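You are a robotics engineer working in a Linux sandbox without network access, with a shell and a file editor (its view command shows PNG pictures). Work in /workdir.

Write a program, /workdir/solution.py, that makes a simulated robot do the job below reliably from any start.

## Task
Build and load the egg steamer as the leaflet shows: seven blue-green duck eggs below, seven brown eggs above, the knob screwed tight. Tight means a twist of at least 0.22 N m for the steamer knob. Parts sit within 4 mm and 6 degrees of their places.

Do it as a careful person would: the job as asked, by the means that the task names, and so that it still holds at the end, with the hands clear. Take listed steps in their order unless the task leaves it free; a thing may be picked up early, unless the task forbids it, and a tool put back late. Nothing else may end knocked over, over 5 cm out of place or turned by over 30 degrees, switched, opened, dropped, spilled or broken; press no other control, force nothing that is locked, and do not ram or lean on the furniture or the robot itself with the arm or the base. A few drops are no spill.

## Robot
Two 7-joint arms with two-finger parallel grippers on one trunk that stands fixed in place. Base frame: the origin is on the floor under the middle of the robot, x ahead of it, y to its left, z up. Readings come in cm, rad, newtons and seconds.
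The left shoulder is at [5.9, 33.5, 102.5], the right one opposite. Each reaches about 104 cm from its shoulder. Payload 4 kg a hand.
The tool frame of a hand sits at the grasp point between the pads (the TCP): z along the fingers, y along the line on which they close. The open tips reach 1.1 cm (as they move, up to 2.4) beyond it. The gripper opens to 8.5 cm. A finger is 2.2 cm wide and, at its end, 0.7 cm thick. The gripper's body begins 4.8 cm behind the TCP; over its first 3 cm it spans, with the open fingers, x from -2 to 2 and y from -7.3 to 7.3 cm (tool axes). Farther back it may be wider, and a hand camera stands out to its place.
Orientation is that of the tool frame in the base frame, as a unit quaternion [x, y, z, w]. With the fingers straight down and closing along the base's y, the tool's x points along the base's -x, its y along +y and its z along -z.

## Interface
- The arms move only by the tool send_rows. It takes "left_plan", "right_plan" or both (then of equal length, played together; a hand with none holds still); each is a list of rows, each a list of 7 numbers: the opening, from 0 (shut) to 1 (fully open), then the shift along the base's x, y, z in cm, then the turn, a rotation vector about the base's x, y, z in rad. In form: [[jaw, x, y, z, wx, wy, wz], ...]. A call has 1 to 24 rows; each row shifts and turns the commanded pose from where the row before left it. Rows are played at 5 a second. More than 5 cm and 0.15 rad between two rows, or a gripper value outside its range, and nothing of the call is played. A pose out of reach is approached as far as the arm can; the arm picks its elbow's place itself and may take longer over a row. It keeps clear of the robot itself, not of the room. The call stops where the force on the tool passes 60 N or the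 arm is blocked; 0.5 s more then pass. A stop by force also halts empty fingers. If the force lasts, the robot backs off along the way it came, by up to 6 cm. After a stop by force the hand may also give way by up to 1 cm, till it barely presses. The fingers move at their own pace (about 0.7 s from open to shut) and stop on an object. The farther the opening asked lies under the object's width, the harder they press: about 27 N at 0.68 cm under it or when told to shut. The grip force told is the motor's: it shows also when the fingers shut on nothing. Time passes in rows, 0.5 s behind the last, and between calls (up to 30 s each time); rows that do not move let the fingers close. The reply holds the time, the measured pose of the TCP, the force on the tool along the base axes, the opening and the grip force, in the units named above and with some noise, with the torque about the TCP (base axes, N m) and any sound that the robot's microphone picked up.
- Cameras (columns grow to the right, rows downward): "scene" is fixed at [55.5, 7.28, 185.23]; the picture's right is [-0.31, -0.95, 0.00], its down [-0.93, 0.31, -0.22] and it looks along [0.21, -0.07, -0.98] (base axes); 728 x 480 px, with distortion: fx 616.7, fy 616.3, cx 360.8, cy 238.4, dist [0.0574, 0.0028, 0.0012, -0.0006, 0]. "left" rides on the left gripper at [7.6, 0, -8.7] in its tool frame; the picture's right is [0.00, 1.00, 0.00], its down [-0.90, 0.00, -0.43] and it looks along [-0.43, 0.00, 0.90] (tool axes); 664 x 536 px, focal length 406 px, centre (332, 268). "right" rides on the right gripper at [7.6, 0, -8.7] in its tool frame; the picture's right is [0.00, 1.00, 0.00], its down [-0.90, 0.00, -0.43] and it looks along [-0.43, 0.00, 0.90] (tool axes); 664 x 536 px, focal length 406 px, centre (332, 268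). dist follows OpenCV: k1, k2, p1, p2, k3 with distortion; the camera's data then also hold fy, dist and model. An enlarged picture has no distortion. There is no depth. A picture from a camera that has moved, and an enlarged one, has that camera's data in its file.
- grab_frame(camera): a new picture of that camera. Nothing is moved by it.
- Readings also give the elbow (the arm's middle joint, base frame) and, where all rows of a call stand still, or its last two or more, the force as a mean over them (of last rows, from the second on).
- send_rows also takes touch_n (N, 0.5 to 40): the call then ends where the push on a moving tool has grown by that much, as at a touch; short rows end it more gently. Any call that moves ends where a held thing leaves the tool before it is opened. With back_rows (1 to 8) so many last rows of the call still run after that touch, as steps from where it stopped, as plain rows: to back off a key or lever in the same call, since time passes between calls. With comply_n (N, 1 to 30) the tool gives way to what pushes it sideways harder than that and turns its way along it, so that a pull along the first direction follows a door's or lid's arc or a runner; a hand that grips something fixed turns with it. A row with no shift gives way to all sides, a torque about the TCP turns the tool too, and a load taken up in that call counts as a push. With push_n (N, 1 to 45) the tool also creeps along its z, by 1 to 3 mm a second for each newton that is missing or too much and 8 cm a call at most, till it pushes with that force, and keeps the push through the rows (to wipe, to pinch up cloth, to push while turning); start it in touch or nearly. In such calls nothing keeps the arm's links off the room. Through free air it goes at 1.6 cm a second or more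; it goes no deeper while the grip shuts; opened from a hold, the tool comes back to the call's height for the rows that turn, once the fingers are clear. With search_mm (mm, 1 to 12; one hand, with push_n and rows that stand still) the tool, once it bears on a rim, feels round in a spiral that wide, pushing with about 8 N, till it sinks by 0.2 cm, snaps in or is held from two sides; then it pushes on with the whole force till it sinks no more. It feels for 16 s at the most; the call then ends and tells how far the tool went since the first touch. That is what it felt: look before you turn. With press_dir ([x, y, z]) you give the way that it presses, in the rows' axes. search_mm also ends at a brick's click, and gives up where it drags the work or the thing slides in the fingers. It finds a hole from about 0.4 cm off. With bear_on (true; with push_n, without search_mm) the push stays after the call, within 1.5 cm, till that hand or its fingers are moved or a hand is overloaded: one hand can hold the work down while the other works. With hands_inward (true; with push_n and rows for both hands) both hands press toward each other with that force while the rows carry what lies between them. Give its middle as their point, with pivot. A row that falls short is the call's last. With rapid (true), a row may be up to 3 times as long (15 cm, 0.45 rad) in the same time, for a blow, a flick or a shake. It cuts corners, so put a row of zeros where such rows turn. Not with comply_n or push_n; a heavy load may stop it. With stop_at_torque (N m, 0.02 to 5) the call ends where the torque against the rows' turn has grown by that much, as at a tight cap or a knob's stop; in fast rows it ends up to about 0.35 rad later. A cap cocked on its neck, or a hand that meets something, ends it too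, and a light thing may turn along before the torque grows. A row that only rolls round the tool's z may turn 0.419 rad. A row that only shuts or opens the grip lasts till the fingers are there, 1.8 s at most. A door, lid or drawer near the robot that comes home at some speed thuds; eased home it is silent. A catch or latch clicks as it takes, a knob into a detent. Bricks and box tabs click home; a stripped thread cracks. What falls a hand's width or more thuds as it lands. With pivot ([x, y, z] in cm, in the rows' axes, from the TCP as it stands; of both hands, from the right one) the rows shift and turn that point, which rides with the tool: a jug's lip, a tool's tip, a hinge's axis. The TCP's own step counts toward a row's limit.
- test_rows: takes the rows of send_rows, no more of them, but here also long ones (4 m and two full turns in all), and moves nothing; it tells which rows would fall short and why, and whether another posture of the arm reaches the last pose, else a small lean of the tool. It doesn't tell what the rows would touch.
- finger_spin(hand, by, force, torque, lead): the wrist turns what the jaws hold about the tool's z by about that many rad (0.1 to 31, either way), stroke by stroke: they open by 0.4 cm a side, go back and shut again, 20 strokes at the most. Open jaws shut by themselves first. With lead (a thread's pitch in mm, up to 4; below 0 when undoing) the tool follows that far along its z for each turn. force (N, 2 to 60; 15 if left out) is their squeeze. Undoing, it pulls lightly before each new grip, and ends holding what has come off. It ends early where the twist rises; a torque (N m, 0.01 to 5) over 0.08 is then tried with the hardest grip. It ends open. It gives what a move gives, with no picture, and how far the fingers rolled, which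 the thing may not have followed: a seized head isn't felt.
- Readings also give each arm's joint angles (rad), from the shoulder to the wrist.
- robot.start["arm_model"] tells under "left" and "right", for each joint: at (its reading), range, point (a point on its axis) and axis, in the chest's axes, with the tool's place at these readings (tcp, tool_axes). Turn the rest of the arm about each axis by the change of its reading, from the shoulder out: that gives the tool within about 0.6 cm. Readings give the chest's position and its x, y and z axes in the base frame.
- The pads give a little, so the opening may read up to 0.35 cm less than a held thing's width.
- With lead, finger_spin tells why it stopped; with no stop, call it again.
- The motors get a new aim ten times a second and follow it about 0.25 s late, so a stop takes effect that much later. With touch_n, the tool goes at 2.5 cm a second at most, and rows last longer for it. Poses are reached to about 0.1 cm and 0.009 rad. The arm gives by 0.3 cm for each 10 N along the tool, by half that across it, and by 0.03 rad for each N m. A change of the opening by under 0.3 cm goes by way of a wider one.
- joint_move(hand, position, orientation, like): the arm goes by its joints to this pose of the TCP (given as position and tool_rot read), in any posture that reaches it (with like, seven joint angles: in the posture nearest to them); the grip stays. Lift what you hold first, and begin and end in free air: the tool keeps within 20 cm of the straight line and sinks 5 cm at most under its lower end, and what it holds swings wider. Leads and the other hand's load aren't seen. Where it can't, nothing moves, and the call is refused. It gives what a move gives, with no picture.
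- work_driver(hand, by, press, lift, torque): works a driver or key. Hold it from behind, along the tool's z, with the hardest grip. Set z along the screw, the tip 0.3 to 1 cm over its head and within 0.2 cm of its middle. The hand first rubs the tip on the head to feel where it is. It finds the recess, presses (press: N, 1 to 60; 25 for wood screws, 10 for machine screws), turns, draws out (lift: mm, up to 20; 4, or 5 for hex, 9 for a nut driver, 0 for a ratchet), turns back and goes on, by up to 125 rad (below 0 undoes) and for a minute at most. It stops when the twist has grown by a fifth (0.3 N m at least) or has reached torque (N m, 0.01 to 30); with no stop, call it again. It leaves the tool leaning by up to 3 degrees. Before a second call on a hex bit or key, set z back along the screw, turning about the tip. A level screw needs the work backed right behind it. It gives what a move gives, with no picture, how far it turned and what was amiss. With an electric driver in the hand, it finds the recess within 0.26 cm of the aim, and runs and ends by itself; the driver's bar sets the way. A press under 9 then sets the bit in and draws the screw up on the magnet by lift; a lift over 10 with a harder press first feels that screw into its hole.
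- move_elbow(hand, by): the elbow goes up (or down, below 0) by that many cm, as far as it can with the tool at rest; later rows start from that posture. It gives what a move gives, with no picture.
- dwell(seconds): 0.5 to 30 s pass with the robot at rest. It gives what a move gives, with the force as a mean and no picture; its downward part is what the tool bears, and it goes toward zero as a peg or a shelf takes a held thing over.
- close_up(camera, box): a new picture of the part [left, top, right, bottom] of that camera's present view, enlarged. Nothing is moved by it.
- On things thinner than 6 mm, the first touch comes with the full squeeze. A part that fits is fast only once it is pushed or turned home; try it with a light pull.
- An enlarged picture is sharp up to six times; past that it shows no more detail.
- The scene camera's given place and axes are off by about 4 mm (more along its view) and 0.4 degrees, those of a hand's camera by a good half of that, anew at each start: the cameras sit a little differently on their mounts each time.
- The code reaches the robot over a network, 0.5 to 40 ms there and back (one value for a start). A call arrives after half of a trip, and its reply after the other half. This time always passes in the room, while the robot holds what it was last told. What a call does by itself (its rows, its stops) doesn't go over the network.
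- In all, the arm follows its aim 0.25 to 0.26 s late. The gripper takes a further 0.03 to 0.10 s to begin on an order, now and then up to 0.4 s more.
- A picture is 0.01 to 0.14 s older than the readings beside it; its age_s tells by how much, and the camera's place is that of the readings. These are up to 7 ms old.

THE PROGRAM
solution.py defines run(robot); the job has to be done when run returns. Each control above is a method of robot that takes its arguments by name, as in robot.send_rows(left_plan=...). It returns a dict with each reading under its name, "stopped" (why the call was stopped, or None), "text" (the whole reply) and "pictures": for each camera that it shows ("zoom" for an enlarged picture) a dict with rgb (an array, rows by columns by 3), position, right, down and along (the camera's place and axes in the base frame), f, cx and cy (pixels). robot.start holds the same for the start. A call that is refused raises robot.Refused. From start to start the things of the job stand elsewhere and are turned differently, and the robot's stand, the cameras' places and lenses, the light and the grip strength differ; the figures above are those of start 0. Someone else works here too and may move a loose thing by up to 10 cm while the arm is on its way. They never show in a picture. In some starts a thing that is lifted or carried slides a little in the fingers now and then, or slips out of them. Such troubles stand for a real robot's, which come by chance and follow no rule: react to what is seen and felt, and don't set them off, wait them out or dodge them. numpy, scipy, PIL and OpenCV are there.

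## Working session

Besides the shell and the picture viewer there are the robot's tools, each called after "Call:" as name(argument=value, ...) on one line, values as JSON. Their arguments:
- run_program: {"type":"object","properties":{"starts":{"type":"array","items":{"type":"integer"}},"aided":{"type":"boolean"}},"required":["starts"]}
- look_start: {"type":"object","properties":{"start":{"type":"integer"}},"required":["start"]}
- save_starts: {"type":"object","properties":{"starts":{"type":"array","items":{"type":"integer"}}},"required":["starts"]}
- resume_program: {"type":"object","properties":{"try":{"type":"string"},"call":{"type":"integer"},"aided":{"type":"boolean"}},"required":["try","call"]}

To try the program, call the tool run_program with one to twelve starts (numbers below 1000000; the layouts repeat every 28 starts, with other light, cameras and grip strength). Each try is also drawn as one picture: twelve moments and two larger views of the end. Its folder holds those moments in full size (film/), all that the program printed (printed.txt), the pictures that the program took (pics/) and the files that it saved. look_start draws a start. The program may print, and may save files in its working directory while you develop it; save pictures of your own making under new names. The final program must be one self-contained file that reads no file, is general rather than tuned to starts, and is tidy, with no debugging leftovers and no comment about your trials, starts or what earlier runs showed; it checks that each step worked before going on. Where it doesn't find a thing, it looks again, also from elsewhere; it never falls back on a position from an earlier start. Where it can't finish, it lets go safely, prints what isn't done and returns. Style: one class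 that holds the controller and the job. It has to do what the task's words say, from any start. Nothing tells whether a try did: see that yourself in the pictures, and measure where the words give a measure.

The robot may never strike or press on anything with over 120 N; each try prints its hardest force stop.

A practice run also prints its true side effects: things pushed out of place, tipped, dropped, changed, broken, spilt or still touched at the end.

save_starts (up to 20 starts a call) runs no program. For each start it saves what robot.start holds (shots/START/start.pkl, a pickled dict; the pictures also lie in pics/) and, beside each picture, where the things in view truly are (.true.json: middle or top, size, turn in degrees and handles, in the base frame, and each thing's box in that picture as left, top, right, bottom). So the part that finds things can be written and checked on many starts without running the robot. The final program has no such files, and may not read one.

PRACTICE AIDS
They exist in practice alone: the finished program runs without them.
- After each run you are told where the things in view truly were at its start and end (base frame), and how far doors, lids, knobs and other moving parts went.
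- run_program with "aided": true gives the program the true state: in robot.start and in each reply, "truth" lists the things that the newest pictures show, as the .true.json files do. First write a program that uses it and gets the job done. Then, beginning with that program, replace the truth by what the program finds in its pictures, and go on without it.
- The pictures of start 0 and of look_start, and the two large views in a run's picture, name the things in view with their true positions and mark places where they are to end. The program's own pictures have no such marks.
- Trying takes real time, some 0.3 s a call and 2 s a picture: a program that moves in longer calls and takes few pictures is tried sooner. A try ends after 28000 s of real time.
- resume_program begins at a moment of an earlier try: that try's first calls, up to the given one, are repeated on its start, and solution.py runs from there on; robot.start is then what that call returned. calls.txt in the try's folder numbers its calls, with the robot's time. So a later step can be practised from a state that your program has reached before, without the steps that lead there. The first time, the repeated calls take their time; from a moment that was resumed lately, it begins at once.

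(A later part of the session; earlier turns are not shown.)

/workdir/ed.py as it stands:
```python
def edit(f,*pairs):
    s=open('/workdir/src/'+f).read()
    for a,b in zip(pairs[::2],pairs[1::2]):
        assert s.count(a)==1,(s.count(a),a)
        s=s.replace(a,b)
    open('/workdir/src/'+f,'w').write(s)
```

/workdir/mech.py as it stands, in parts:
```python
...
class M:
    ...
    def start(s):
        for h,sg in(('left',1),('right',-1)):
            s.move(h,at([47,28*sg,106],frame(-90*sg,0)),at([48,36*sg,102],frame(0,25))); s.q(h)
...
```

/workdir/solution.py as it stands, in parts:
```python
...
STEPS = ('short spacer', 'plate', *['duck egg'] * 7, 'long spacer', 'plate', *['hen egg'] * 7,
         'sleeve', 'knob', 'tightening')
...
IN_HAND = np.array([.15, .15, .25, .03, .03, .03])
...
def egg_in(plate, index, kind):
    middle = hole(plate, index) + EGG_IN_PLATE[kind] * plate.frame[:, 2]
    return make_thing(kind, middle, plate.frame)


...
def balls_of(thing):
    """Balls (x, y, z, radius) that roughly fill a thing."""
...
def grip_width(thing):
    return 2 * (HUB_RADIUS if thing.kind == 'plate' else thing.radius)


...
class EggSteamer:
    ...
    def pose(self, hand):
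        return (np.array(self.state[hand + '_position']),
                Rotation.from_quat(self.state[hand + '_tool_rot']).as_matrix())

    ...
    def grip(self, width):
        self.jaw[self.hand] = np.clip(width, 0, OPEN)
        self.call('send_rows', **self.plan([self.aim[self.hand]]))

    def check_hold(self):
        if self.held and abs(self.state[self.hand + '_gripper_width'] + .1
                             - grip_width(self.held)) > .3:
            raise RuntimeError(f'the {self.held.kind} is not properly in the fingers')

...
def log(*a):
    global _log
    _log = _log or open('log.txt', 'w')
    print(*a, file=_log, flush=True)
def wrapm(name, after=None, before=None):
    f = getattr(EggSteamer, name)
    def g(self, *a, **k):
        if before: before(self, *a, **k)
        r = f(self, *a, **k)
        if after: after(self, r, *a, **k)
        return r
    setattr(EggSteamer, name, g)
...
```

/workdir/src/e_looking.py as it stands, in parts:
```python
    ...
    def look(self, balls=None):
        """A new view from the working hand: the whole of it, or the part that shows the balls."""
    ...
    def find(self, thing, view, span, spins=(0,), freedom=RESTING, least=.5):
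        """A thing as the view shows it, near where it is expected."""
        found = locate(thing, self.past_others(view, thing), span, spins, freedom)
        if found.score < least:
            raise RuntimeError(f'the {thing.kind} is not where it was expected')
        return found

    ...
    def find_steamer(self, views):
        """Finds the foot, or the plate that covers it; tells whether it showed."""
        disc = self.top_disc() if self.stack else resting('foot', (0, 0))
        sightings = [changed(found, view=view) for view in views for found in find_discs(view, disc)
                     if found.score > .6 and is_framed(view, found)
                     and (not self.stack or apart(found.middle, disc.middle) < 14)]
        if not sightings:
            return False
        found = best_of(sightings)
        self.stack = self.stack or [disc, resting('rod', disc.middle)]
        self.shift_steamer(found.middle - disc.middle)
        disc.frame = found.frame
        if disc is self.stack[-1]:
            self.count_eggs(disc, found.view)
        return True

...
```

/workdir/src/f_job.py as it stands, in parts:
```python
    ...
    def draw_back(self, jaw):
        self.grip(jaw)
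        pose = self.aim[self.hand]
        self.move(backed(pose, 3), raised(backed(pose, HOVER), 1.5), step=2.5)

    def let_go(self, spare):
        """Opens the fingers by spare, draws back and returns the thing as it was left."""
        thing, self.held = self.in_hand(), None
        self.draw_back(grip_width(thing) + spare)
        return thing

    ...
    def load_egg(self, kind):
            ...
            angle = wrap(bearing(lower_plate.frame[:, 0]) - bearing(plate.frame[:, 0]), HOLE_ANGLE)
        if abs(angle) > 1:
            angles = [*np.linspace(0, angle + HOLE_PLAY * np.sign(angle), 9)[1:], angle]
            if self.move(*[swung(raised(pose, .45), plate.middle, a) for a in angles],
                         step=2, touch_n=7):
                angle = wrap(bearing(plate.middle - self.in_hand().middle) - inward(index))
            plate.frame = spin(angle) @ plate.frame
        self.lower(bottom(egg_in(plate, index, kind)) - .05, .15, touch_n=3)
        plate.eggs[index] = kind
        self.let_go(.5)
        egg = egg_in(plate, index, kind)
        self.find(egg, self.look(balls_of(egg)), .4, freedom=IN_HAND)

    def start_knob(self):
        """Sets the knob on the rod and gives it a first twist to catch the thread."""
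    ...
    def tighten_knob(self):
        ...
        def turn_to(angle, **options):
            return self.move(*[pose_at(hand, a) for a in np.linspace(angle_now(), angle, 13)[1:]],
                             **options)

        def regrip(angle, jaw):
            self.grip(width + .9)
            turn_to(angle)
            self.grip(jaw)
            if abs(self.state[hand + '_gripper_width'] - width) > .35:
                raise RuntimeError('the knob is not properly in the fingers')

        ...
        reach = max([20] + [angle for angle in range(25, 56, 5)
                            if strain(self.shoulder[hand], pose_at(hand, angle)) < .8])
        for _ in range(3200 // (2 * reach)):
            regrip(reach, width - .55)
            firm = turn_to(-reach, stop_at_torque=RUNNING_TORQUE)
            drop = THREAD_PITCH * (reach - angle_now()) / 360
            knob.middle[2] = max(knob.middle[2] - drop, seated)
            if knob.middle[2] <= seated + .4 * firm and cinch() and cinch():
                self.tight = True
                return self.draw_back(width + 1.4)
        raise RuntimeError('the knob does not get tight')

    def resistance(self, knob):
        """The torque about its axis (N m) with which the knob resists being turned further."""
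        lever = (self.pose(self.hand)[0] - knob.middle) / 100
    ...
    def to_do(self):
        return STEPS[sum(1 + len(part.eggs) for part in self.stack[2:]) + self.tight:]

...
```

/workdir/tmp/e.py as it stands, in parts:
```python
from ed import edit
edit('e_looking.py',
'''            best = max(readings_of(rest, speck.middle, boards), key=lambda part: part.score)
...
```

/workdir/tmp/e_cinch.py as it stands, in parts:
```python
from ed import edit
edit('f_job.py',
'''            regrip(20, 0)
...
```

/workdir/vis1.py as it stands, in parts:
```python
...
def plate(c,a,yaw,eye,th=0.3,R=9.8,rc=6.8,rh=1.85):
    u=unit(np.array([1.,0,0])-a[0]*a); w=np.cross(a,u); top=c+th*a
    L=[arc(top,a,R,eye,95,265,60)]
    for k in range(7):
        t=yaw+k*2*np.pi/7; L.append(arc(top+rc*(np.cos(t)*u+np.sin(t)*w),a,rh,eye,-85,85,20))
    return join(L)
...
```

```bash
cd /workdir && cat > tmp/e2.py <<'EOF'
from ed import edit
edit('f_job.py',
'''            self.grip(width + .9)
            turn_to(angle)
''',
'''            self.grip(width + .9)
            self.aim[hand] = self.pose(hand)
            turn_to(angle)
''',
'''                self.tight = True
                return self.draw_back(width + 1.4)
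''',
'''                self.draw_back(width + 1.4)
                self.find(knob, self.look(), .8)
                self.tight = True
                return
''',
'''        plate.eggs[index] = kind
        self.let_go(.5)
        egg = egg_in(plate, index, kind)
        self.find(egg, self.look(balls_of(egg)), .4, freedom=IN_HAND)
''',
'''        self.let_go(.5)
        egg = egg_in(plate, index, kind)
        self.find(egg, self.look(balls_of(egg)), .4, freedom=IN_HAND)
        plate.eggs[index] = kind
''')
edit('e_looking.py',
'''        if disc is self.stack[-1]:
''',
'''        if disc is self.stack[-1] and len(disc.eggs) < 7:
''')
EOF
./py tmp/e2.py
cat > tmp/x_faults.py <<'EOF'


# ---- development: made-up faults, to exercise the recovery
_rng, _done = None, set()
def _rand(self):
    global _rng
    _rng = _rng or np.random.default_rng(int(abs(np.sum(self.robot.start['left_wrist_force']) * 1e3 + self.robot.start['left_position'][0] * 1e4)))
    return _rng.random()
def _resurvey(self):
    k = len(self.to_do())
    if self.surveyed and ('s', k) not in _done:
        _done.add(('s', k))
        if _rand(self) < P_SURVEY:
            log('FAULT resurvey', len(STEPS) - k); self.surveyed = False
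wrapm('do_step', None, _resurvey)
def _drop(self, r, options):
    k = len(self.to_do())
    if ('d', k) not in _done:
        _done.add(('d', k))
        if _rand(self) < (P_EGG if 'egg' in self.held.kind else P_DROP):
            log('FAULT drop', self.held.kind)
            w = grip_width(self.held); self.grip(w + .7); self.grip(w - .8); self.check_hold()
wrapm('pick', _drop)
wrapm('count_eggs', lambda self, r, plate, view: log('    count', self._n, '->', len(plate.eggs)), lambda self, plate, view: setattr(self, '_n', len(plate.eggs)))
P_SURVEY, P_DROP, P_EGG = .4, .6, .08
EOF
./mk tmp/x_faults.py; tail -5 solution.py; cat mk; rm -rf runs/01[3-9]_*/v*.pkl; du -sh runs
```

```text
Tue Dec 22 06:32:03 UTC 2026
            log('FAULT drop', self.held.kind)
            w = grip_width(self.held); self.grip(w + .7); self.grip(w - .8); self.check_hold()
wrapm('pick', _drop)
wrapm('count_eggs', lambda self, r, plate, view: log('    count', self._n, '->', len(plate.eggs)), lambda self, plate, view: setattr(self, '_n', len(plate.eggs)))
P_SURVEY, P_DROP, P_EGG = .4, .6, .08
#!/bin/bash
cd /workdir; cat src/[a-w]_*.py src/z_dev.py "$@" > solution.py; python3 -c "import solution"; date
6.4G	runs
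```

Call:
run_program(starts=[175,177,178,181], aided=true)

```text
start 175: the program ran to its end; ended at 3325 s after 1429 calls; force stops 0; side effects: none; picture: runs/032_start175/film.png
truly, at the start (base frame, cm): steamer foot middle [75.0, -3.9, 83.1], turned -88.0 degrees; short spacer middle [60.6, 7.2, 75.1], turned 148.0 degrees; duck egg middle [57.4, 32.1, 77.8], turned 7.0 degrees; duck egg middle [57.2, 25.9, 77.8], turned -11.0 degrees; duck egg middle [57.0, 19.7, 77.8], turned 7.0 degrees; duck egg middle [56.8, 13.5, 77.8], turned 22.0 degrees; duck egg middle [62.9, 28.8, 77.9], turned 4.0 degrees; duck egg middle [62.7, 22.6, 77.8], turned 178.0 degrees; duck egg middle [62.5, 16.4, 77.9], turned -8.0 degrees; egg plate middle [82.5, 24.9, 75.0], turned 23.0 degrees; long spacer middle [59.8, 2.4, 77.5], turned -24.0 degrees; hen egg middle [64.0, -25.5, 77.4], turned 90.0 degrees; hen egg middle [64.0, -31.7, 77.5], turned -43.0 degrees; hen egg middle [64.0, -37.9, 77.5], turned 43.0 degrees; hen egg middle [64.0, -44.1, 77.4], turned -147.0 degrees; hen egg middle [69.6, -28.6, 77.5], turned 20.0 degrees
truly, at the end (base frame, cm): steamer foot middle [75.0, -3.9, 83.1], turned -88.0 degrees; short spacer middle [75.1, -3.9, 75.9], turned -175.0 degrees; duck egg middle [75.7, 2.8, 78.7], turned 31.0 degrees; duck egg middle [77.2, -10.3, 78.7], turned -77.0 degrees; duck egg middle [81.4, -6.1, 78.7], turned -102.0 degrees; duck egg middle [80.7, -0.3, 78.7], turned 178.0 degrees; duck egg middle [71.3, -9.7, 78.7], turned 18.0 degrees; duck egg middle [68.2, -4.7, 78.7], turned -98.0 degrees; duck egg middle [70.1, 0.9, 78.7], turned 123.0 degrees; egg plate middle [75.0, -3.9, 78.0], turned -83.0 degrees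; long spacer middle [75.0, -3.9, 81.7], turned -27.0 degrees; hen egg middle [81.4, -6.3, 85.8], turned 117.0 degrees; hen egg middle [80.9, -0.5, 85.8], turned 17.0 degrees; hen egg middle [75.9, 2.8, 85.8], turned 15.0 degrees; hen egg middle [77.2, -10.4, 85.8], turned 102.0 degrees; hen egg middle [70.3, 0.9, 85.8], turned 132.0 degrees
Setback: the short spacer is not properly in the fingers.
Setback: the plate is not properly in the fingers.
Setback: the long spacer is not properly in the fingers.
Setback: the plate is not properly in the fingers.
Setback: the hen egg is not properly in the fingers.
Setback: the knob is not properly in the fingers.
The steamer is built.

start 177: the program ran to its end; ended at 1483 s after 599 calls; force stops 0; side effects: none; picture: runs/032_start177/film.png
truly, at the start (base frame, cm): steamer foot middle [84.4, -5.5, 83.1], turned -82.0 degrees; short spacer middle [69.2, -9.5, 75.9], turned -132.0 degrees; duck egg middle [63.1, 30.8, 77.8], turned 9.0 degrees; duck egg middle [63.1, 24.6, 77.8], turned -9.0 degrees; duck egg middle [63.1, 18.4, 77.8], turned 9.0 degrees; duck egg middle [63.1, 12.2, 77.8], turned 24.0 degrees; duck egg middle [68.7, 27.7, 77.9], turned 6.0 degrees; duck egg middle [68.7, 21.5, 77.8], turned 180.0 degrees; duck egg middle [68.7, 15.3, 77.9], turned -6.0 degrees; egg plate middle [84.6, 24.3, 75.0], turned 85.0 degrees; long spacer middle [59.9, -12.9, 76.7], turned -147.0 degrees; hen egg middle [64.2, -22.9, 77.4], turned 91.0 degrees; hen egg middle [64.4, -29.1, 77.5], turned -42.0 degrees; hen egg middle [64.5, -35.3, 77.5], turned 44.0 degrees; hen egg middle [64.6, -41.5, 77.4], turned -145.0 degrees; hen egg middle [69.9, -25.9, 77.5], turned 21.0 degrees
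truly, at the end (base frame, cm): steamer foot middle [84.4, -5.5, 83.1], turned -82.0 degrees; short spacer middle [84.5, -5.5, 75.9], turned -30.0 degrees; duck egg middle [84.2, 1.3, 78.8], turned 163.0 degrees; duck egg middle [87.6, -11.6, 78.7], turned 165.0 degrees; duck egg middle [91.1, -6.9, 78.6], turned 130.0 degrees; duck egg middle [89.6, -1.1, 78.7], turned 164.0 degrees; duck egg middle [81.6, -11.8, 78.8], turned 178.0 degrees; duck egg middle [77.8, -7.3, 78.9], turned 162.0 degrees; duck egg middle [68.7, 15.2, 77.9], turned 103.0 degrees; egg plate middle [84.4, -5.5, 78.0], turned 27.0 degrees; long spacer middle [59.9, -12.9, 76.7], turned -147.0 degrees; hen egg middle [64.2, -22.9, 77.4], turned 91.0 degrees; hen egg middle [64.4, -29.1, 77.5], turned -42.0 degrees; hen egg middle [64.5, -35.3, 77.5], turned 44.0 degrees; hen egg middle [64.6, -41.5, 77.4], turned -145.0 degrees; hen egg middle [69.9, -25.9, 77.5], turned 21.0 degrees
Setback: the plate is not properly in the fingers.
Setback: not found: duck egg.
Setback: not found: duck egg.
Setback: not found: duck egg.
Setback: not found: duck egg.
Not done: duck egg, duck egg, duck egg, long spacer, plate, hen egg, hen egg, hen egg, hen egg, hen egg, hen egg, hen egg, sleeve, knob, tightening

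start 178: the program ran to its end; ended at 2952 s after 1234 calls; force stops 0; side effects: pressed on partition with the arm or base; picture: runs/032_start178/film.png
truly, at the start (base frame, cm): steamer foot middle [79.8, -5.6, 83.1], turned -94.0 degrees; short spacer middle [65.4, 4.0, 75.1], turned 50.0 degrees; duck egg middle [55.6, 34.8, 77.8], turned 10.0 degrees; duck egg middle [55.8, 28.6, 77.8], turned -8.0 degrees; duck egg middle [55.9, 22.4, 77.8], turned 10.0 degrees; duck egg middle [56.0, 16.2, 77.8], turned 25.0 degrees; duck egg middle [61.3, 31.8, 77.9], turned 8.0 degrees; duck egg middle [61.4, 25.6, 77.8], turned -179.0 degrees; duck egg middle [61.5, 19.4, 77.9], turned -5.0 degrees; egg plate middle [79.5, 28.8, 75.0], turned -79.0 degrees; long spacer middle [54.5, 9.9, 76.7], turned -17.0 degrees; hen egg middle [62.5, -23.7, 77.4], turned 82.0 degrees; hen egg middle [61.7, -29.8, 77.5], turned -51.0 degrees; hen egg middle [60.9, -36.0, 77.5], turned 35.0 degrees; hen egg middle [60.0, -42.1, 77.4], turned -154.0 degrees; hen egg middle [67.7, -27.5, 77.5], turned 12.0 degrees
truly, at the end (base frame, cm): steamer foot middle [79.9, -5.3, 83.1], turned -94.0 degrees; short spacer middle [79.9, -5.4, 75.9], turned 98.0 degrees; duck egg middle [80.6, 1.4, 78.7], turned -92.0 degrees; duck egg middle [76.2, -11.1, 78.8], turned -125.0 degrees; duck egg middle [86.3, -7.6, 78.7], turned -110.0 degrees; duck egg middle [85.6, -1.8, 78.7], turned 41.0 degrees; duck egg middle [73.0, -6.1, 78.7], turned -37.0 degrees; duck egg middle [75.1, -0.5, 78.7], turned -83.0 degrees; duck egg middle [82.0, -11.8, 78.7], turned -50.0 degrees; egg plate middle [79.8, -5.4, 78.0], turned -135.0 degrees; long spacer middle [79.9, -5.4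, 81.7], turned -133.0 degrees; hen egg middle [82.1, -11.7, 85.8], turned -68.0 degrees; hen egg middle [85.6, -1.7, 85.8], turned 21.0 degrees; hen egg middle [86.2, -7.6, 85.8], turned -69.0 degrees; hen egg middle [76.2, -11.0, 85.8], turned -80.0 degrees; hen egg middle [73.1, -6.0, 85.8], turned 152.0 degrees
Setback: the long spacer is not properly in the fingers.
Setback: the plate is not properly in the fingers.
Setback: the sleeve is not properly in the fingers.
Setback: the knob is not properly in the fingers.
The steamer is built.

start 181: the program ran to its end; ended at 2633 s after 1102 calls; force stops 0; side effects: none; picture: runs/032_start181/film.png
truly, at the start (base frame, cm): steamer foot middle [78.1, 0.9, 83.1], turned -97.0 degrees; short spacer middle [54.3, 8.8, 75.1], turned 59.0 degrees; duck egg middle [57.0, 35.6, 77.8], turned 14.0 degrees; duck egg middle [57.6, 29.4, 77.8], turned -4.0 degrees; duck egg middle [58.2, 23.2, 77.8], turned 14.0 degrees; duck egg middle [58.7, 17.1, 77.8], turned 29.0 degrees; duck egg middle [62.9, 33.0, 77.9], turned 12.0 degrees; duck egg middle [63.4, 26.8, 77.8], turned -175.0 degrees; duck egg middle [64.0, 20.7, 77.9], turned -1.0 degrees; egg plate middle [79.1, 26.6, 75.0], turned -90.0 degrees; long spacer middle [63.9, -6.2, 76.7], turned 143.0 degrees; hen egg middle [58.5, -16.6, 77.4], turned 91.0 degrees; hen egg middle [58.6, -22.8, 77.5], turned -41.0 degrees; hen egg middle [58.8, -29.0, 77.5], turned 45.0 degrees; hen egg middle [59.0, -35.2, 77.4], turned -145.0 degrees; hen egg middle [64.1, -19.6, 77.5], turned 21.0 degrees
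truly, at the end (base frame, cm): steamer foot middle [78.1, 0.9, 83.1], turned -97.0 degrees; short spacer middle [78.1, 0.9, 75.9], turned 134.0 degrees; duck egg middle [78.4, 7.7, 78.7], turned 82.0 degrees; duck egg middle [80.6, -5.3, 78.8], turned -82.0 degrees; duck egg middle [84.5, -0.9, 78.8], turned -18.0 degrees; duck egg middle [83.6, 4.9, 78.7], turned 174.0 degrees; duck egg middle [74.8, -5.1, 78.7], turned -37.0 degrees; duck egg middle [71.3, -0.3, 78.7], turned -63.0 degrees; duck egg middle [73.0, 5.4, 78.7], turned -160.0 degrees; egg plate middle [78.0, 0.9, 78.0], turned -131.0 degrees; long spacer middle [78.1, 0.9, 81.7], turned 53.0 degrees; hen egg middle [84.6, -1.1, 85.9], turned -13.0 degrees; hen egg middle [78.6, 7.7, 85.8], turned -46.0 degrees; hen egg middle [83.7, 4.7, 85.8], turned 72.0 degrees; hen egg middle [80.5, -5.4, 85.9], turned -81.0 degrees; hen egg middle [74.7, -5.0, 85.9], turned -58.0 degrees
Setback: the long spacer is not properly in the fingers.
Setback: the hen egg is not properly in the fingers.
Setback: the sleeve is not properly in the fingers.
Setback: no pose for this step can be reached.
Setback: no pose for this step can be reached.
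Setback: no pose for this step can be reached.
Not done: sleeve, knob, tightening
```

```bash
cd /workdir; for s in 175 177 178 181; do echo == $s; grep -E "^FAULT|count |^TROUBLE|^STEP" runs/032_start$s/log.txt | sed 's/ last fit.*//; s/ wall.*//; s/TROUBLE RuntimeError/!/' | tr '\n' '|' | sed 's/STEP //g; s/  */ /g' | cut -c1-2200; echo; done
```

```text
== 175
short spacer 0 t=245.5|FAULT drop short spacer|!: the short spacer is not properly in the fingers|short spacer 0 t=665.2|plate 1 t=747.8|FAULT drop plate|!: the plate is not properly in the fingers|plate 1 t=892.7|FAULT resurvey 2| count 0 -> 0|duck egg 2 t=1062.9|FAULT resurvey 3| count 1 -> 1|duck egg 3 t=1236.3|duck egg 4 t=1275.0|duck egg 5 t=1306.0|duck egg 6 t=1337.0|duck egg 7 t=1367.4|FAULT resurvey 8| count 6 -> 6|duck egg 8 t=1514.9|FAULT resurvey 9|long spacer 9 t=1686.8|FAULT drop long spacer|!: the long spacer is not properly in the fingers|long spacer 9 t=1843.8|FAULT resurvey 10|plate 10 t=1980.7|FAULT drop plate|!: the plate is not properly in the fingers|plate 10 t=2100.3|hen egg 11 t=2150.8|FAULT drop hen egg|!: the hen egg is not properly in the fingers| count 0 -> 0|hen egg 11 t=2262.2|hen egg 12 t=2298.6|FAULT resurvey 13| count 2 -> 2|hen egg 13 t=2429.2|hen egg 14 t=2466.3|hen egg 15 t=2496.5|FAULT resurvey 16| count 5 -> 5|hen egg 16 t=2635.4|hen egg 17 t=2670.8|FAULT resurvey 18|sleeve 18 t=2831.6|FAULT resurvey 19|knob 19 t=2943.0|FAULT drop knob|!: the knob is not properly in the fingers|knob 19 t=3036.3|tightening 20 t=3074.5|

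== 177
short spacer 0 t=218.4|plate 1 t=262.0|FAULT drop plate|!: the plate is not properly in the fingers|plate 1 t=398.8|duck egg 2 t=440.8|duck egg 3 t=473.2|duck egg 4 t=506.3|duck egg 5 t=538.3|duck egg 6 t=569.9|duck egg 7 t=601.0|FAULT resurvey 8| count 6 -> 4|!: not found: duck egg| count 4 -> 4|!: not found: duck egg| count 4 -> 4|!: not found: duck egg|!: not found: duck egg|

== 178
short spacer 0 t=215.8|FAULT resurvey 1|plate 1 t=368.9|FAULT resurvey 2| count 0 -> 0|duck egg 2 t=544.2|FAULT resurvey 3| count 1 -> 1|duck egg 3 t=729.6|FAULT resurvey 4| count 2 -> 2|duck egg 4 t=906.5|duck egg 5 t=945.5|FAULT resurvey 6| count 4 -> 4|duck egg 6 t=1156.8|FAULT resurvey 7| count 5 -> 5|duck egg 7 t=1323.1|duck egg 8 t=1358.8|long spacer 9 t=1388.4|FAULT drop long spacer|!: the long spacer is not properly in the fingers|long spacer 9 t=1539.9|FAULT resurvey 10|plate 10 t=1684.9|FAULT drop plate|!: the plate is not properly in the fingers|plate 10 t=1798.8|hen egg 11 t=1836.7|hen egg 12 t=1868.1|hen egg 13 t=1898.4|hen egg 14 t=1928.5|FAULT resurvey 15| count 4 -> 4|hen egg 15 t=2047.7|hen egg 16 t=2083.2|FAULT resurvey 17| count 6 -> 6|hen egg 17 t=2196.8|FAULT resurvey 18|sleeve 18 t=2356.0|FAULT drop sleeve|!: the sleeve is not properly in the fingers|sleeve 18 t=2495.1|knob 19 t=2533.1|FAULT drop knob|!: the knob is not properly in the fingers|knob 19 t=2630.8|FAULT resurvey 20|tightening 20 t=2716.9|

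== 181
short spacer 0 t=229.7|FAULT resurvey 1|plate 1 t=397.6|FAULT resurvey 2| count 0 -> 0|duck egg 2 t=562.1|FAULT resurvey 3| count 1 -> 1|duck egg 3 t=723.2|FAULT resurvey 4| count 2 -> 2|duck egg 4 t=902.3|duck egg 5 t=935.5|FAULT resurvey 6| count 4 -> 4|duck egg 6 t=1084.2|duck egg 7 t=1130.4|FAULT resurvey 8| count 6 -> 6|duck egg 8 t=1273.2|long spacer 9 t=1316.2|FAULT drop long spacer|!: the long spacer is not properly in the fingers|long spacer 9 t=1464.3|plate 10 t=1511.2|FAULT resurvey 11| count 0 -> 0|hen egg 11 t=1639.3|hen egg 12 t=1676.6|FAULT resurvey 13| count 2 -> 2|hen egg 13 t=1796.0|FAULT resurvey 14| count 3 -> 3|hen egg 14 t=1913.7|hen egg 15 t=1951.7|hen egg 16 t=1982.4|FAULT drop hen egg|!: the hen egg is not properly in the fingers| count 5 -> 5|hen egg 16 t=2102.0|FAULT resurvey 17| count 6 -> 6|hen egg 17 t=2229.6|sleeve 18 t=2274.7|FAULT drop sleeve|!: the sleeve is not properly in the fingers|sleeve 18 t=2410.5|!: no pose for this step can be reached|sleeve 18 t=2518.7|!: no pose for this step can be reached|sleeve 18 t=2626.3|!: no pose for this step can be reached|
```

```bash
cd /workdir && grep -n -B8 -A3 "count 6 -> 4" runs/032_start177/log.txt | cut -c1-200; echo; cat tmp/t_v.py; grep -n "astray\|did not get\|blocked\|force" runs/032_start178/log.txt | head; cat runs/032_start178/printed.txt | tail -5; grep "^survey" runs/032_start178/log.txt | cut -c1-120 | uniq
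```

```text
588-  t=824.4 send_ r n=15 [ 67.95  13.99 100.34] [37. 55.  0.] F[-0.5, 0.4, 0.1] T[0.04, 0.01, 0.04] w8.51 g0.1 q[ 0.6  0.7 -0.   1.5  0.3  0.  -0.3] e[ 28. -18. 135.]  
589-  settled 0.06 cm 0.20 deg
590-  t=825.4 close_up right
591-  view 63
592-  t=839.9 send_ r n=13 [ 71.44 -26.37 104.2 ] [ 6. 40. -0.] F[0.1, 0.7, 0.7] T[-0.05, -0.02, -0.02] w8.51 g0.1 q[ 0.   0.4 -0.1  1.6  0.1  0.4 -0.1] e[ 23. -34. 141.]  
593-  settled 0.04 cm 0.16 deg
594-  t=840.9 close_up right
595-  view 64
596:    count 6 -> 4
597-  t=857.9 send_ r n=8 [ 68.44  -4.61 104.07] [25. 40.  0.] F[-0.5, -0.3, -0.1] T[-0.02, -0.04, -0.02] w8.51 g0.0 q[ 0.3  0.5 -0.2  1.5  0.2  0.5 -0.1] e[ 25. -28. 140.]  
598-  settled 0.08 cm 0.00 deg
599-  t=859.0 close_up right

from lib import *
import sys
ims=[]
for a in sys.argv[2:]:
    run,ns=a.split(':')
    for n in ns.split(','):
        d=load_view(run,int(n)); ims.append(overlay(d.view,[t for t in d.loose+d.stack+([in_room(d.held,d.pose)] if d.held else []) if t.kind!='unknown'],1,False))
sheet(ims,int(sys.argv[1]))
199:  t=249.6 send_ r n=10 [78.49 -6.05 77.27] [21. 52.  0.] F[-0.2, 0.8, 1.0] T[-0.01, 0.01, -0.01] w1.89 g29.1 q[ 0.3  1.1 -0.1  1.5 -0.1 -0.4  0.2] e[ 41. -23. 123.] {'touch_n': 3.5} ['stopped in row 7 (right hand): the force']
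321:  t=392.6 send_ l n=16 [78.77 -5.01 95.19] [-29.  53.   1.] F[0.8, 0.2, 0.1] T[-0.02, 0.01, 0.0] w2.41 g39.6 q[ 0.5  0.8  0.   1.3 -0.2  0.1  0.2] e[ 34.  19. 131.] {'touch_n': 2.5} ['stopped in row 5 (left hand): the force ']
323:  t=398.2 send_ l n=8 [78.55 -4.95 93.59] [-28.  53.   0.] F[0.0, -0.1, 0.6] T[-0.01, 0.02, 0.03] w2.41 g39.5 q[ 0.5  0.8  0.   1.3 -0.2  0.   0.2] e[ 34.  19. 130.] {'touch_n': 2.5} ['stopped in row 3 (left hand): the force ']
326:  t=412.0 send_ l n=11 [78.64 -4.77 79.92] [-28.  51.   1.] F[0.0, -0.4, -0.1] T[-0.01, -0.03, 0.0] w2.41 g39.9 q[ 0.5  1.1 -0.   1.3 -0.2 -0.2  0.2] e[ 39.  17. 123.] {'touch_n': 3.5} ['stopped in row 8 (left hand): the force ']
505:  t=691.1 send_ l n=14 [38.2  42.17 98.94] [-2.  1.  2.] F[-0.6, 0.0, -0.2] T[0.02, 0.0, 0.02] w8.5 g0.0 q[-1.2  1.  -2.   1.9 -2.2 -1.7  2.3] e[ 19.  66. 126.]  ['the left upper arm leant on something, up to 95 N', 'hardest press of base, trunk or arm so far: 94 N', 'stops so far: 1', 'stopped in row 14 (left hand): the arm was blocked (upper arm on something outside); the commanded pose is now the measured one']
767:  t=1120.5 send_ l n=12 [47.72 25.99 90.49] [-50.  48.   2.] F[0.0, 0.9, -0.3] T[0.0, 0.0, -0.01] w8.49 g0.0 q[ 1.9 -0.9  1.8  2.4 -1.4 -0.2  2.5] e[ 17.  64. 128.]  ['the left upper arm leant on something, up to 119 N', 'hardest press of base, trunk or arm so far: 116 N', 'stops so far: 2', 'stopped in row 12 (left hand): the arm was blocked (upper arm on something outside); the commanded pose is now the measured one']
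1093:  t=1564.4 send_ r n=16 [78.68 -5.72 97.36] [21. 52. -0.] F[-0.5, 0.3, -0.8] T[-0.01, -0.02, 0.04] w1.76 g40.7 q[ 0.4  0.7  0.   1.5 -0.6  0.1  0.5] e[ 32. -23. 134.] {'touch_n': 2.5} ['hardest press of base, trunk or arm so f', 'stops so far: 2', 'stopped in row 5 (right hand): the force']
1096:  t=1579.7 send_ r n=10 [78.65 -5.83 84.14] [21. 53.  0.] F[-0.1, -0.3, 0.3] T[0.02, -0.01, -0.01] w1.76 g41.1 q[ 0.2  0.9 -0.2  1.6 -0.4 -0.3  0.5] e[ 39. -27. 127.] {'touch_n': 3.5} ['hardest press of base, trunk or arm so f', 'stops so far: 2', 'stopped in row 7 (right hand): the force']
1266:  t=1821.2 send_ r n=16 [79.03 -5.69 95.04] [21. 52.  0.] F[-0.3, 0.8, -2.2] T[0.01, 0.0, 0.01] w2.55 g40.1 q[ 0.3  0.8 -0.   1.5 -0.1  0.   0.1] e[ 33. -24. 134.] {'touch_n': 2.5} ['hardest press of base, trunk or arm so f', 'stops so far: 2', 'stopped in row 4 (right hand): the force']
1268:  t=1825.6 send_ r n=10 [78.97 -5.75 93.95] [21. 52.  0.] F[0.1, 1.1, 0.8] T[0.02, -0.01, -0.03] w2.55 g40.6 q[ 0.3  0.8 -0.   1.5 -0.1 -0.   0.1] e[ 34. -24. 133.] {'touch_n': 2.5} ['hardest press of base, trunk or arm so f', 'stops so far: 2', 'stopped in row 3 (right hand): the force']
Setback: the long spacer is not properly in the fingers.
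Setback: the plate is not properly in the fingers.
Setback: the sleeve is not properly in the fingers.
Setback: the knob is not properly in the fingers.
The steamer is built.
survey {'left': np.float64(68.0), 'right': np.float64(77.5)} {'left': array([0., 0., 0., 0., 0., 0.]), 'right': array([0
survey {'left': np.float64(68.0), 'right': np.float64(77.75)} {'left': array([ 0.35,  0.07, -0.2 , -0.  ,  0.  ,  0.  ])
survey {'left': np.float64(68.0), 'right': np.float64(78.0)} {'left': array([ 0.35,  0.07, -0.2 , -0.  ,  0.  ,  0.  ]),
```

```bash
cd /workdir && grep -n -A150 "FAULT drop sleeve" runs/032_start181/log.txt | grep -E "S |NO WAY|TROUBLE|grasp|STEP|read " | cut -c1-220 | head -40
```

```text
1661-TROUBLE RuntimeError: the sleeve is not properly in the fingers last fit sleeve [ 52.43 -20.91  76.23] 0.81 ['do_job', 'do_step', 'thread', 'take_part', '_drop', 'check_hold']
1685-    read [54.75 -4.   77.15] [('knob', array([54.78, -3.84, 75.29]), 5.0, 0.78)]
1699-    read [ 54.   -17.    77.15] [('sleeve', array([ 54.36, -17.64,  75.08]), 90.0, 0.7)]
1701-    S foot [77.98  0.89 74.7 ] yaw 0 lean 0.0 score 0.00
1702-    S rod [77.98  0.89 83.12] yaw 0 lean 0.0 score 0.00
1703-    S short spacer [77.98  0.89 75.9 ] yaw -149 lean 0.0 score 0.00
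1704-    S plate [77.98  0.89 78.  ] yaw -17 lean 0.4 score 0.00
1705-    S long spacer [77.98  0.89 81.75] yaw 6 lean 0.0 score 0.00
1706-    S plate [77.98  0.89 85.5 ] yaw 85 lean 0.4 score 0.00
1707-    S red tray [60.37 26.92 75.2 ] yaw 95 lean 0.0 score 0.81
1708-    S board [58.35 -0.01 74.4 ] yaw 90 lean 0.0 score 0.90
1709-    S hen egg [92.81  0.85 76.17] yaw 30 lean 90.0 score 0.77
1710-    S hen egg [ 81.49 -11.16  76.17] yaw 1 lean 90.0 score 0.78
1711-    S hen egg [ 88.87 -11.7   76.17] yaw 28 lean 90.0 score 0.78
1712-    S blue tray [ 61.63 -25.91  75.2 ] yaw 92 lean 0.0 score 0.69
1713-    S hen egg [79.86 11.79 76.17] yaw -179 lean 90.0 score 0.82
1714-    S hen egg [86.7  14.27 76.17] yaw -92 lean 90.0 score 0.80
1715-    S hen egg [89.19 -2.02 76.17] yaw -118 lean 90.0 score 0.78
1716-    S knob [54.78 -3.84 75.29] yaw 0 lean 5.0 score 0.78
1717-    S sleeve [ 54.36 -17.64  75.08] yaw 91 lean 90.0 score 0.70
1719-STEP sleeve 18 t=2410.5 wall=3112 call=1026
1720-TROUBLE RuntimeError: no pose for this step can be reached last fit sleeve [ 54.11 -17.52  75.38] 0.56 ['do_job', 'do_step', 'thread', 'take_part', 'pick', 'go_to_best']
1748-    read [55.5  -3.75 77.15] [('knob', array([54.77, -3.8 , 75.22]), 5.1, 0.77)]
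1761-    read [ 53.75 -16.75  77.15] [('sleeve', array([ 54.31, -17.55,  75.08]), 90.0, 0.66)]
1763-    S foot [77.98  0.89 74.7 ] yaw 0 lean 0.0 score 0.00
1764-    S rod [77.98  0.89 83.12] yaw 0 lean 0.0 score 0.00
1765-    S short spacer [77.98  0.89 75.9 ] yaw -149 lean 0.0 score 0.00
1766-    S plate [77.98  0.89 78.  ] yaw -17 lean 0.4 score 0.00
1767-    S long spacer [77.98  0.89 81.75] yaw 6 lean 0.0 score 0.00
1768-    S plate [77.98  0.89 85.5 ] yaw 85 lean 0.4 score 0.00
1769-    S blue tray [ 61.6  -25.89  75.2 ] yaw 92 lean 0.0 score 0.71
1770-    S hen egg [89.08 -2.35 76.17] yaw 62 lean 90.0 score 0.77
1771-    S hen egg [86.55 14.03 76.17] yaw 57 lean 90.0 score 0.79
1772-    S red tray [60.39 26.93 75.2 ] yaw 95 lean 0.0 score 0.82
1773-    S board [58.38  0.01 74.4 ] yaw 90 lean 0.0 score 0.90
1774-    S hen egg [92.83  0.84 76.17] yaw 29 lean 90.0 score 0.78
1775-    S knob [54.77 -3.8  75.22] yaw -0 lean 5.1 score 0.77
1776-    S sleeve [ 54.31 -17.55  75.08] yaw 90 lean 90.0 score 0.66
1778-STEP sleeve 18 t=2518.7 wall=3263 call=1062
1779-TROUBLE RuntimeError: no pose for this step can be reached last fit sleeve [ 54.08 -17.46  75.38] 0.65 ['do_job', 'do_step', 'thread', 'take_part', 'pick', 'go_to_best']
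```

```bash
cd /workdir && awk '/FAULT resurvey 8/{on=1} on' runs/032_start177/log.txt | grep -E "view|count|read" | head -16 | tr '\n' ' ' | cut -c1-900; ./py tmp/t_v.py 2 032_start177:52,53,64,65
```

```text
  view 52   view 53   view 54   view 55     read [58.75 -8.   77.15] [('knob', array([58.56, -7.97, 75.23]), 1.2, 0.8)]   view 56   view 57     read [57.75 15.25 77.15] [('sleeve', array([57.17, 14.55, 76.23]), 0.0, 0.92)]   view 58   view 59     read [ 60.75 -12.5   77.15] [('long spacer', array([ 59.82, -12.89,  76.75]), 0.0, 0.75)]   view 60   view 61   view 62   view 63   view 64 
```

View /workdir/tmp/m1.png

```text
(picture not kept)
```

```bash
cd /workdir && sed -n '492,510p;752,772p' runs/032_start178/log.txt | grep -v "close_up\|settled\|speck\|tri " | sed "s/send_ //; s/ g[0-9.]* / /; s/  */ /g; s/ F\[[^]]*\] T\[[^]]*\]//" | cut -c1-200
```

```text
 view 49
 read [77.5 15.25 77.15] [('sleeve', array([76.22, 13.83, 76.22]), 0.0, 0.77)]
 t=680.2 l n=14 [45.78 9.1 84.34] [16. 65. -0.] w8.5 q[ 0.7 1.1 -0.7 2.2 -1.4 -1.7 0.1] e[ 34. 10. 123.] 
 view 50
 t=691.1 l n=14 [38.2 42.17 98.94] [-2. 1. 2.] w8.5 q[-1.2 1. -2. 1.9 -2.2 -1.7 2.3] e[ 19. 66. 126.] ['the left upper arm leant on something, up to 95 N', 'hardest press of base, trunk or arm so far:
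 t=695.5 move_ l n=0 [38.19 42.2 98.87] [-2. 1. 1.] w8.5 q[-1.3 0.4 -1.3 1.9 -2.7 -1.1 3. ] e[ 9. 47. 142.] {'hand': 'left', 'by': 25} ['left hand out of reach, approached as far as the arm can: row 1
 t=696.5 l n=2 [37.97 43.01 97.94] [ 0. -0. -0.] w8.5 q[-1.3 0.4 -1.3 1.9 -2.7 -1.2 3. ] e[ 10. 49. 141.] ['hardest press of base, trunk or arm so far: 94 N', 'stops so far: 1']
 t=707.1 joint l n=0 [37.96 42.96 97.99] [0. 0. 0.] w8.5 q[-0.3 0.1 -0. 1.9 0. 1.1 0.3] e[ 12. 35. 144.] {'hand': 'left'} ['hardest press of base, trunk or arm so far: 94 N', 'stops so far: 1']
 t=713.6 l n=15 [45.44 7.32 84.29] [14. 65. -0.] w8.5 q[ 0.8 1. -0.6 2.2 1.8 1.6 -3. ] e[ 32. 8. 125.] ['hardest press of base, trunk or arm so far: 94 N', 'stops so far: 1']
 read [77.5 15. 77.15] [('sleeve', array([76.22, 13.82, 76.22]), 0.0, 0.78)]
 t=1086.0 l n=9 [45.73 9.2 84.29] [15. 65. 0.] w8.49 q[ 0.5 1.3 -1. 2.2 -1.3 -2. 0.2] e[ 41. 14. 116.] ['hardest press of base, trunk or arm so far: 94 N', 'stops so far: 1']
 view 76
 t=1092.6 move_ l n=0 [45.71 9.19 84.29] [15. 65. 0.] w8.49 q[ 1.1 0.9 -0.1 2.2 -1.5 -1.2 0. ] e[ 21. 4. 129.] {'hand': 'left', 'by': 25} ['left hand out of reach, approached as far as the arm can: ro
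 t=1097.8 l n=14 [38.13 42.99 98.01] [ 0. 0. -0.] w8.49 q[ 1.7 -0.5 1.6 2. -2.6 -1.2 2.9] e[ 10. 52. 140.] ['hardest press of base, trunk or arm so far: 94 N', 'stops so far: 1']
 t=1102.0 l n=10 [ 52. 43.02 106.01] [10. 55. -0.] w8.49 q[-0.1 -0. 0.1 2.3 -2.6 0.1 2.7] e[ 4. 33. 145.] ['hardest press of base, trunk or arm so far: 94 N', 'stops so far: 1']
 t=1110.2 joint l n=0 [ 51.99 43.09 105.97] [10. 55. -0.] w8.49 q[ 0.6 -0.1 0.8 2.4 -3. 0.1 3.1] e[ 4. 35. 144.] {'hand': 'left'} ['hardest press of base, trunk or arm so far: 94 N', 'stops so far: 1'
 t=1113.7 l n=10 [38.03 43.04 97.97] [ 0. -0. 0.] w8.49 q[ 1.7 -0.5 1.6 2. -2.6 -1.2 2.9] e[ 10. 51. 140.] ['hardest press of base, trunk or arm so far: 94 N', 'stops so far: 1']
 t=1115.6 move_ l n=0 [38.02 43.03 97.97] [ 0. -0. 0.] w8.49 q[ 1.7 -0.4 1.8 2. -2.7 -1.1 3. ] e[ 10. 47. 142.] {'hand': 'left', 'by': 25} ['left hand out of reach, approached as far as the arm can: r
 t=1120.5 l n=12 [47.72 25.99 90.49] [-50. 48. 2.] w8.49 q[ 1.9 -0.9 1.8 2.4 -1.4 -0.2 2.5] e[ 17. 64. 128.] ['the left upper arm leant on something, up to 119 N', 'hardest press of base, trunk or arm
 t=1125.2 l n=11 [38.01 42.92 97.96] [-0. 0. 0.] w8.49 q[ 1.7 -0.6 1.5 2. -2.5 -1.3 2.7] e[ 11. 57. 137.] ['hardest press of base, trunk or arm so far: 116 N', 'stops so far: 2']
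 t=1134.8 joint l n=0 [38.01 43.06 97.94] [-0. 0. -0.] w8.49 q[-0.2 0.1 0.1 1.9 -0. 1.1 0.3] e[ 11. 35. 144.] {'hand': 'left'} ['hardest press of base, trunk or arm so far: 116 N', 'stops so far: 2']
 t=1141.1 l n=15 [45.44 7.27 84.36] [14. 65. -0.] w8.49 q[ 0.8 1. -0.6 2.2 1.8 1.6 -3. ] e[ 32. 8. 125.] ['hardest press of base, trunk or arm so far: 116 N', 'stops so far: 2']
```

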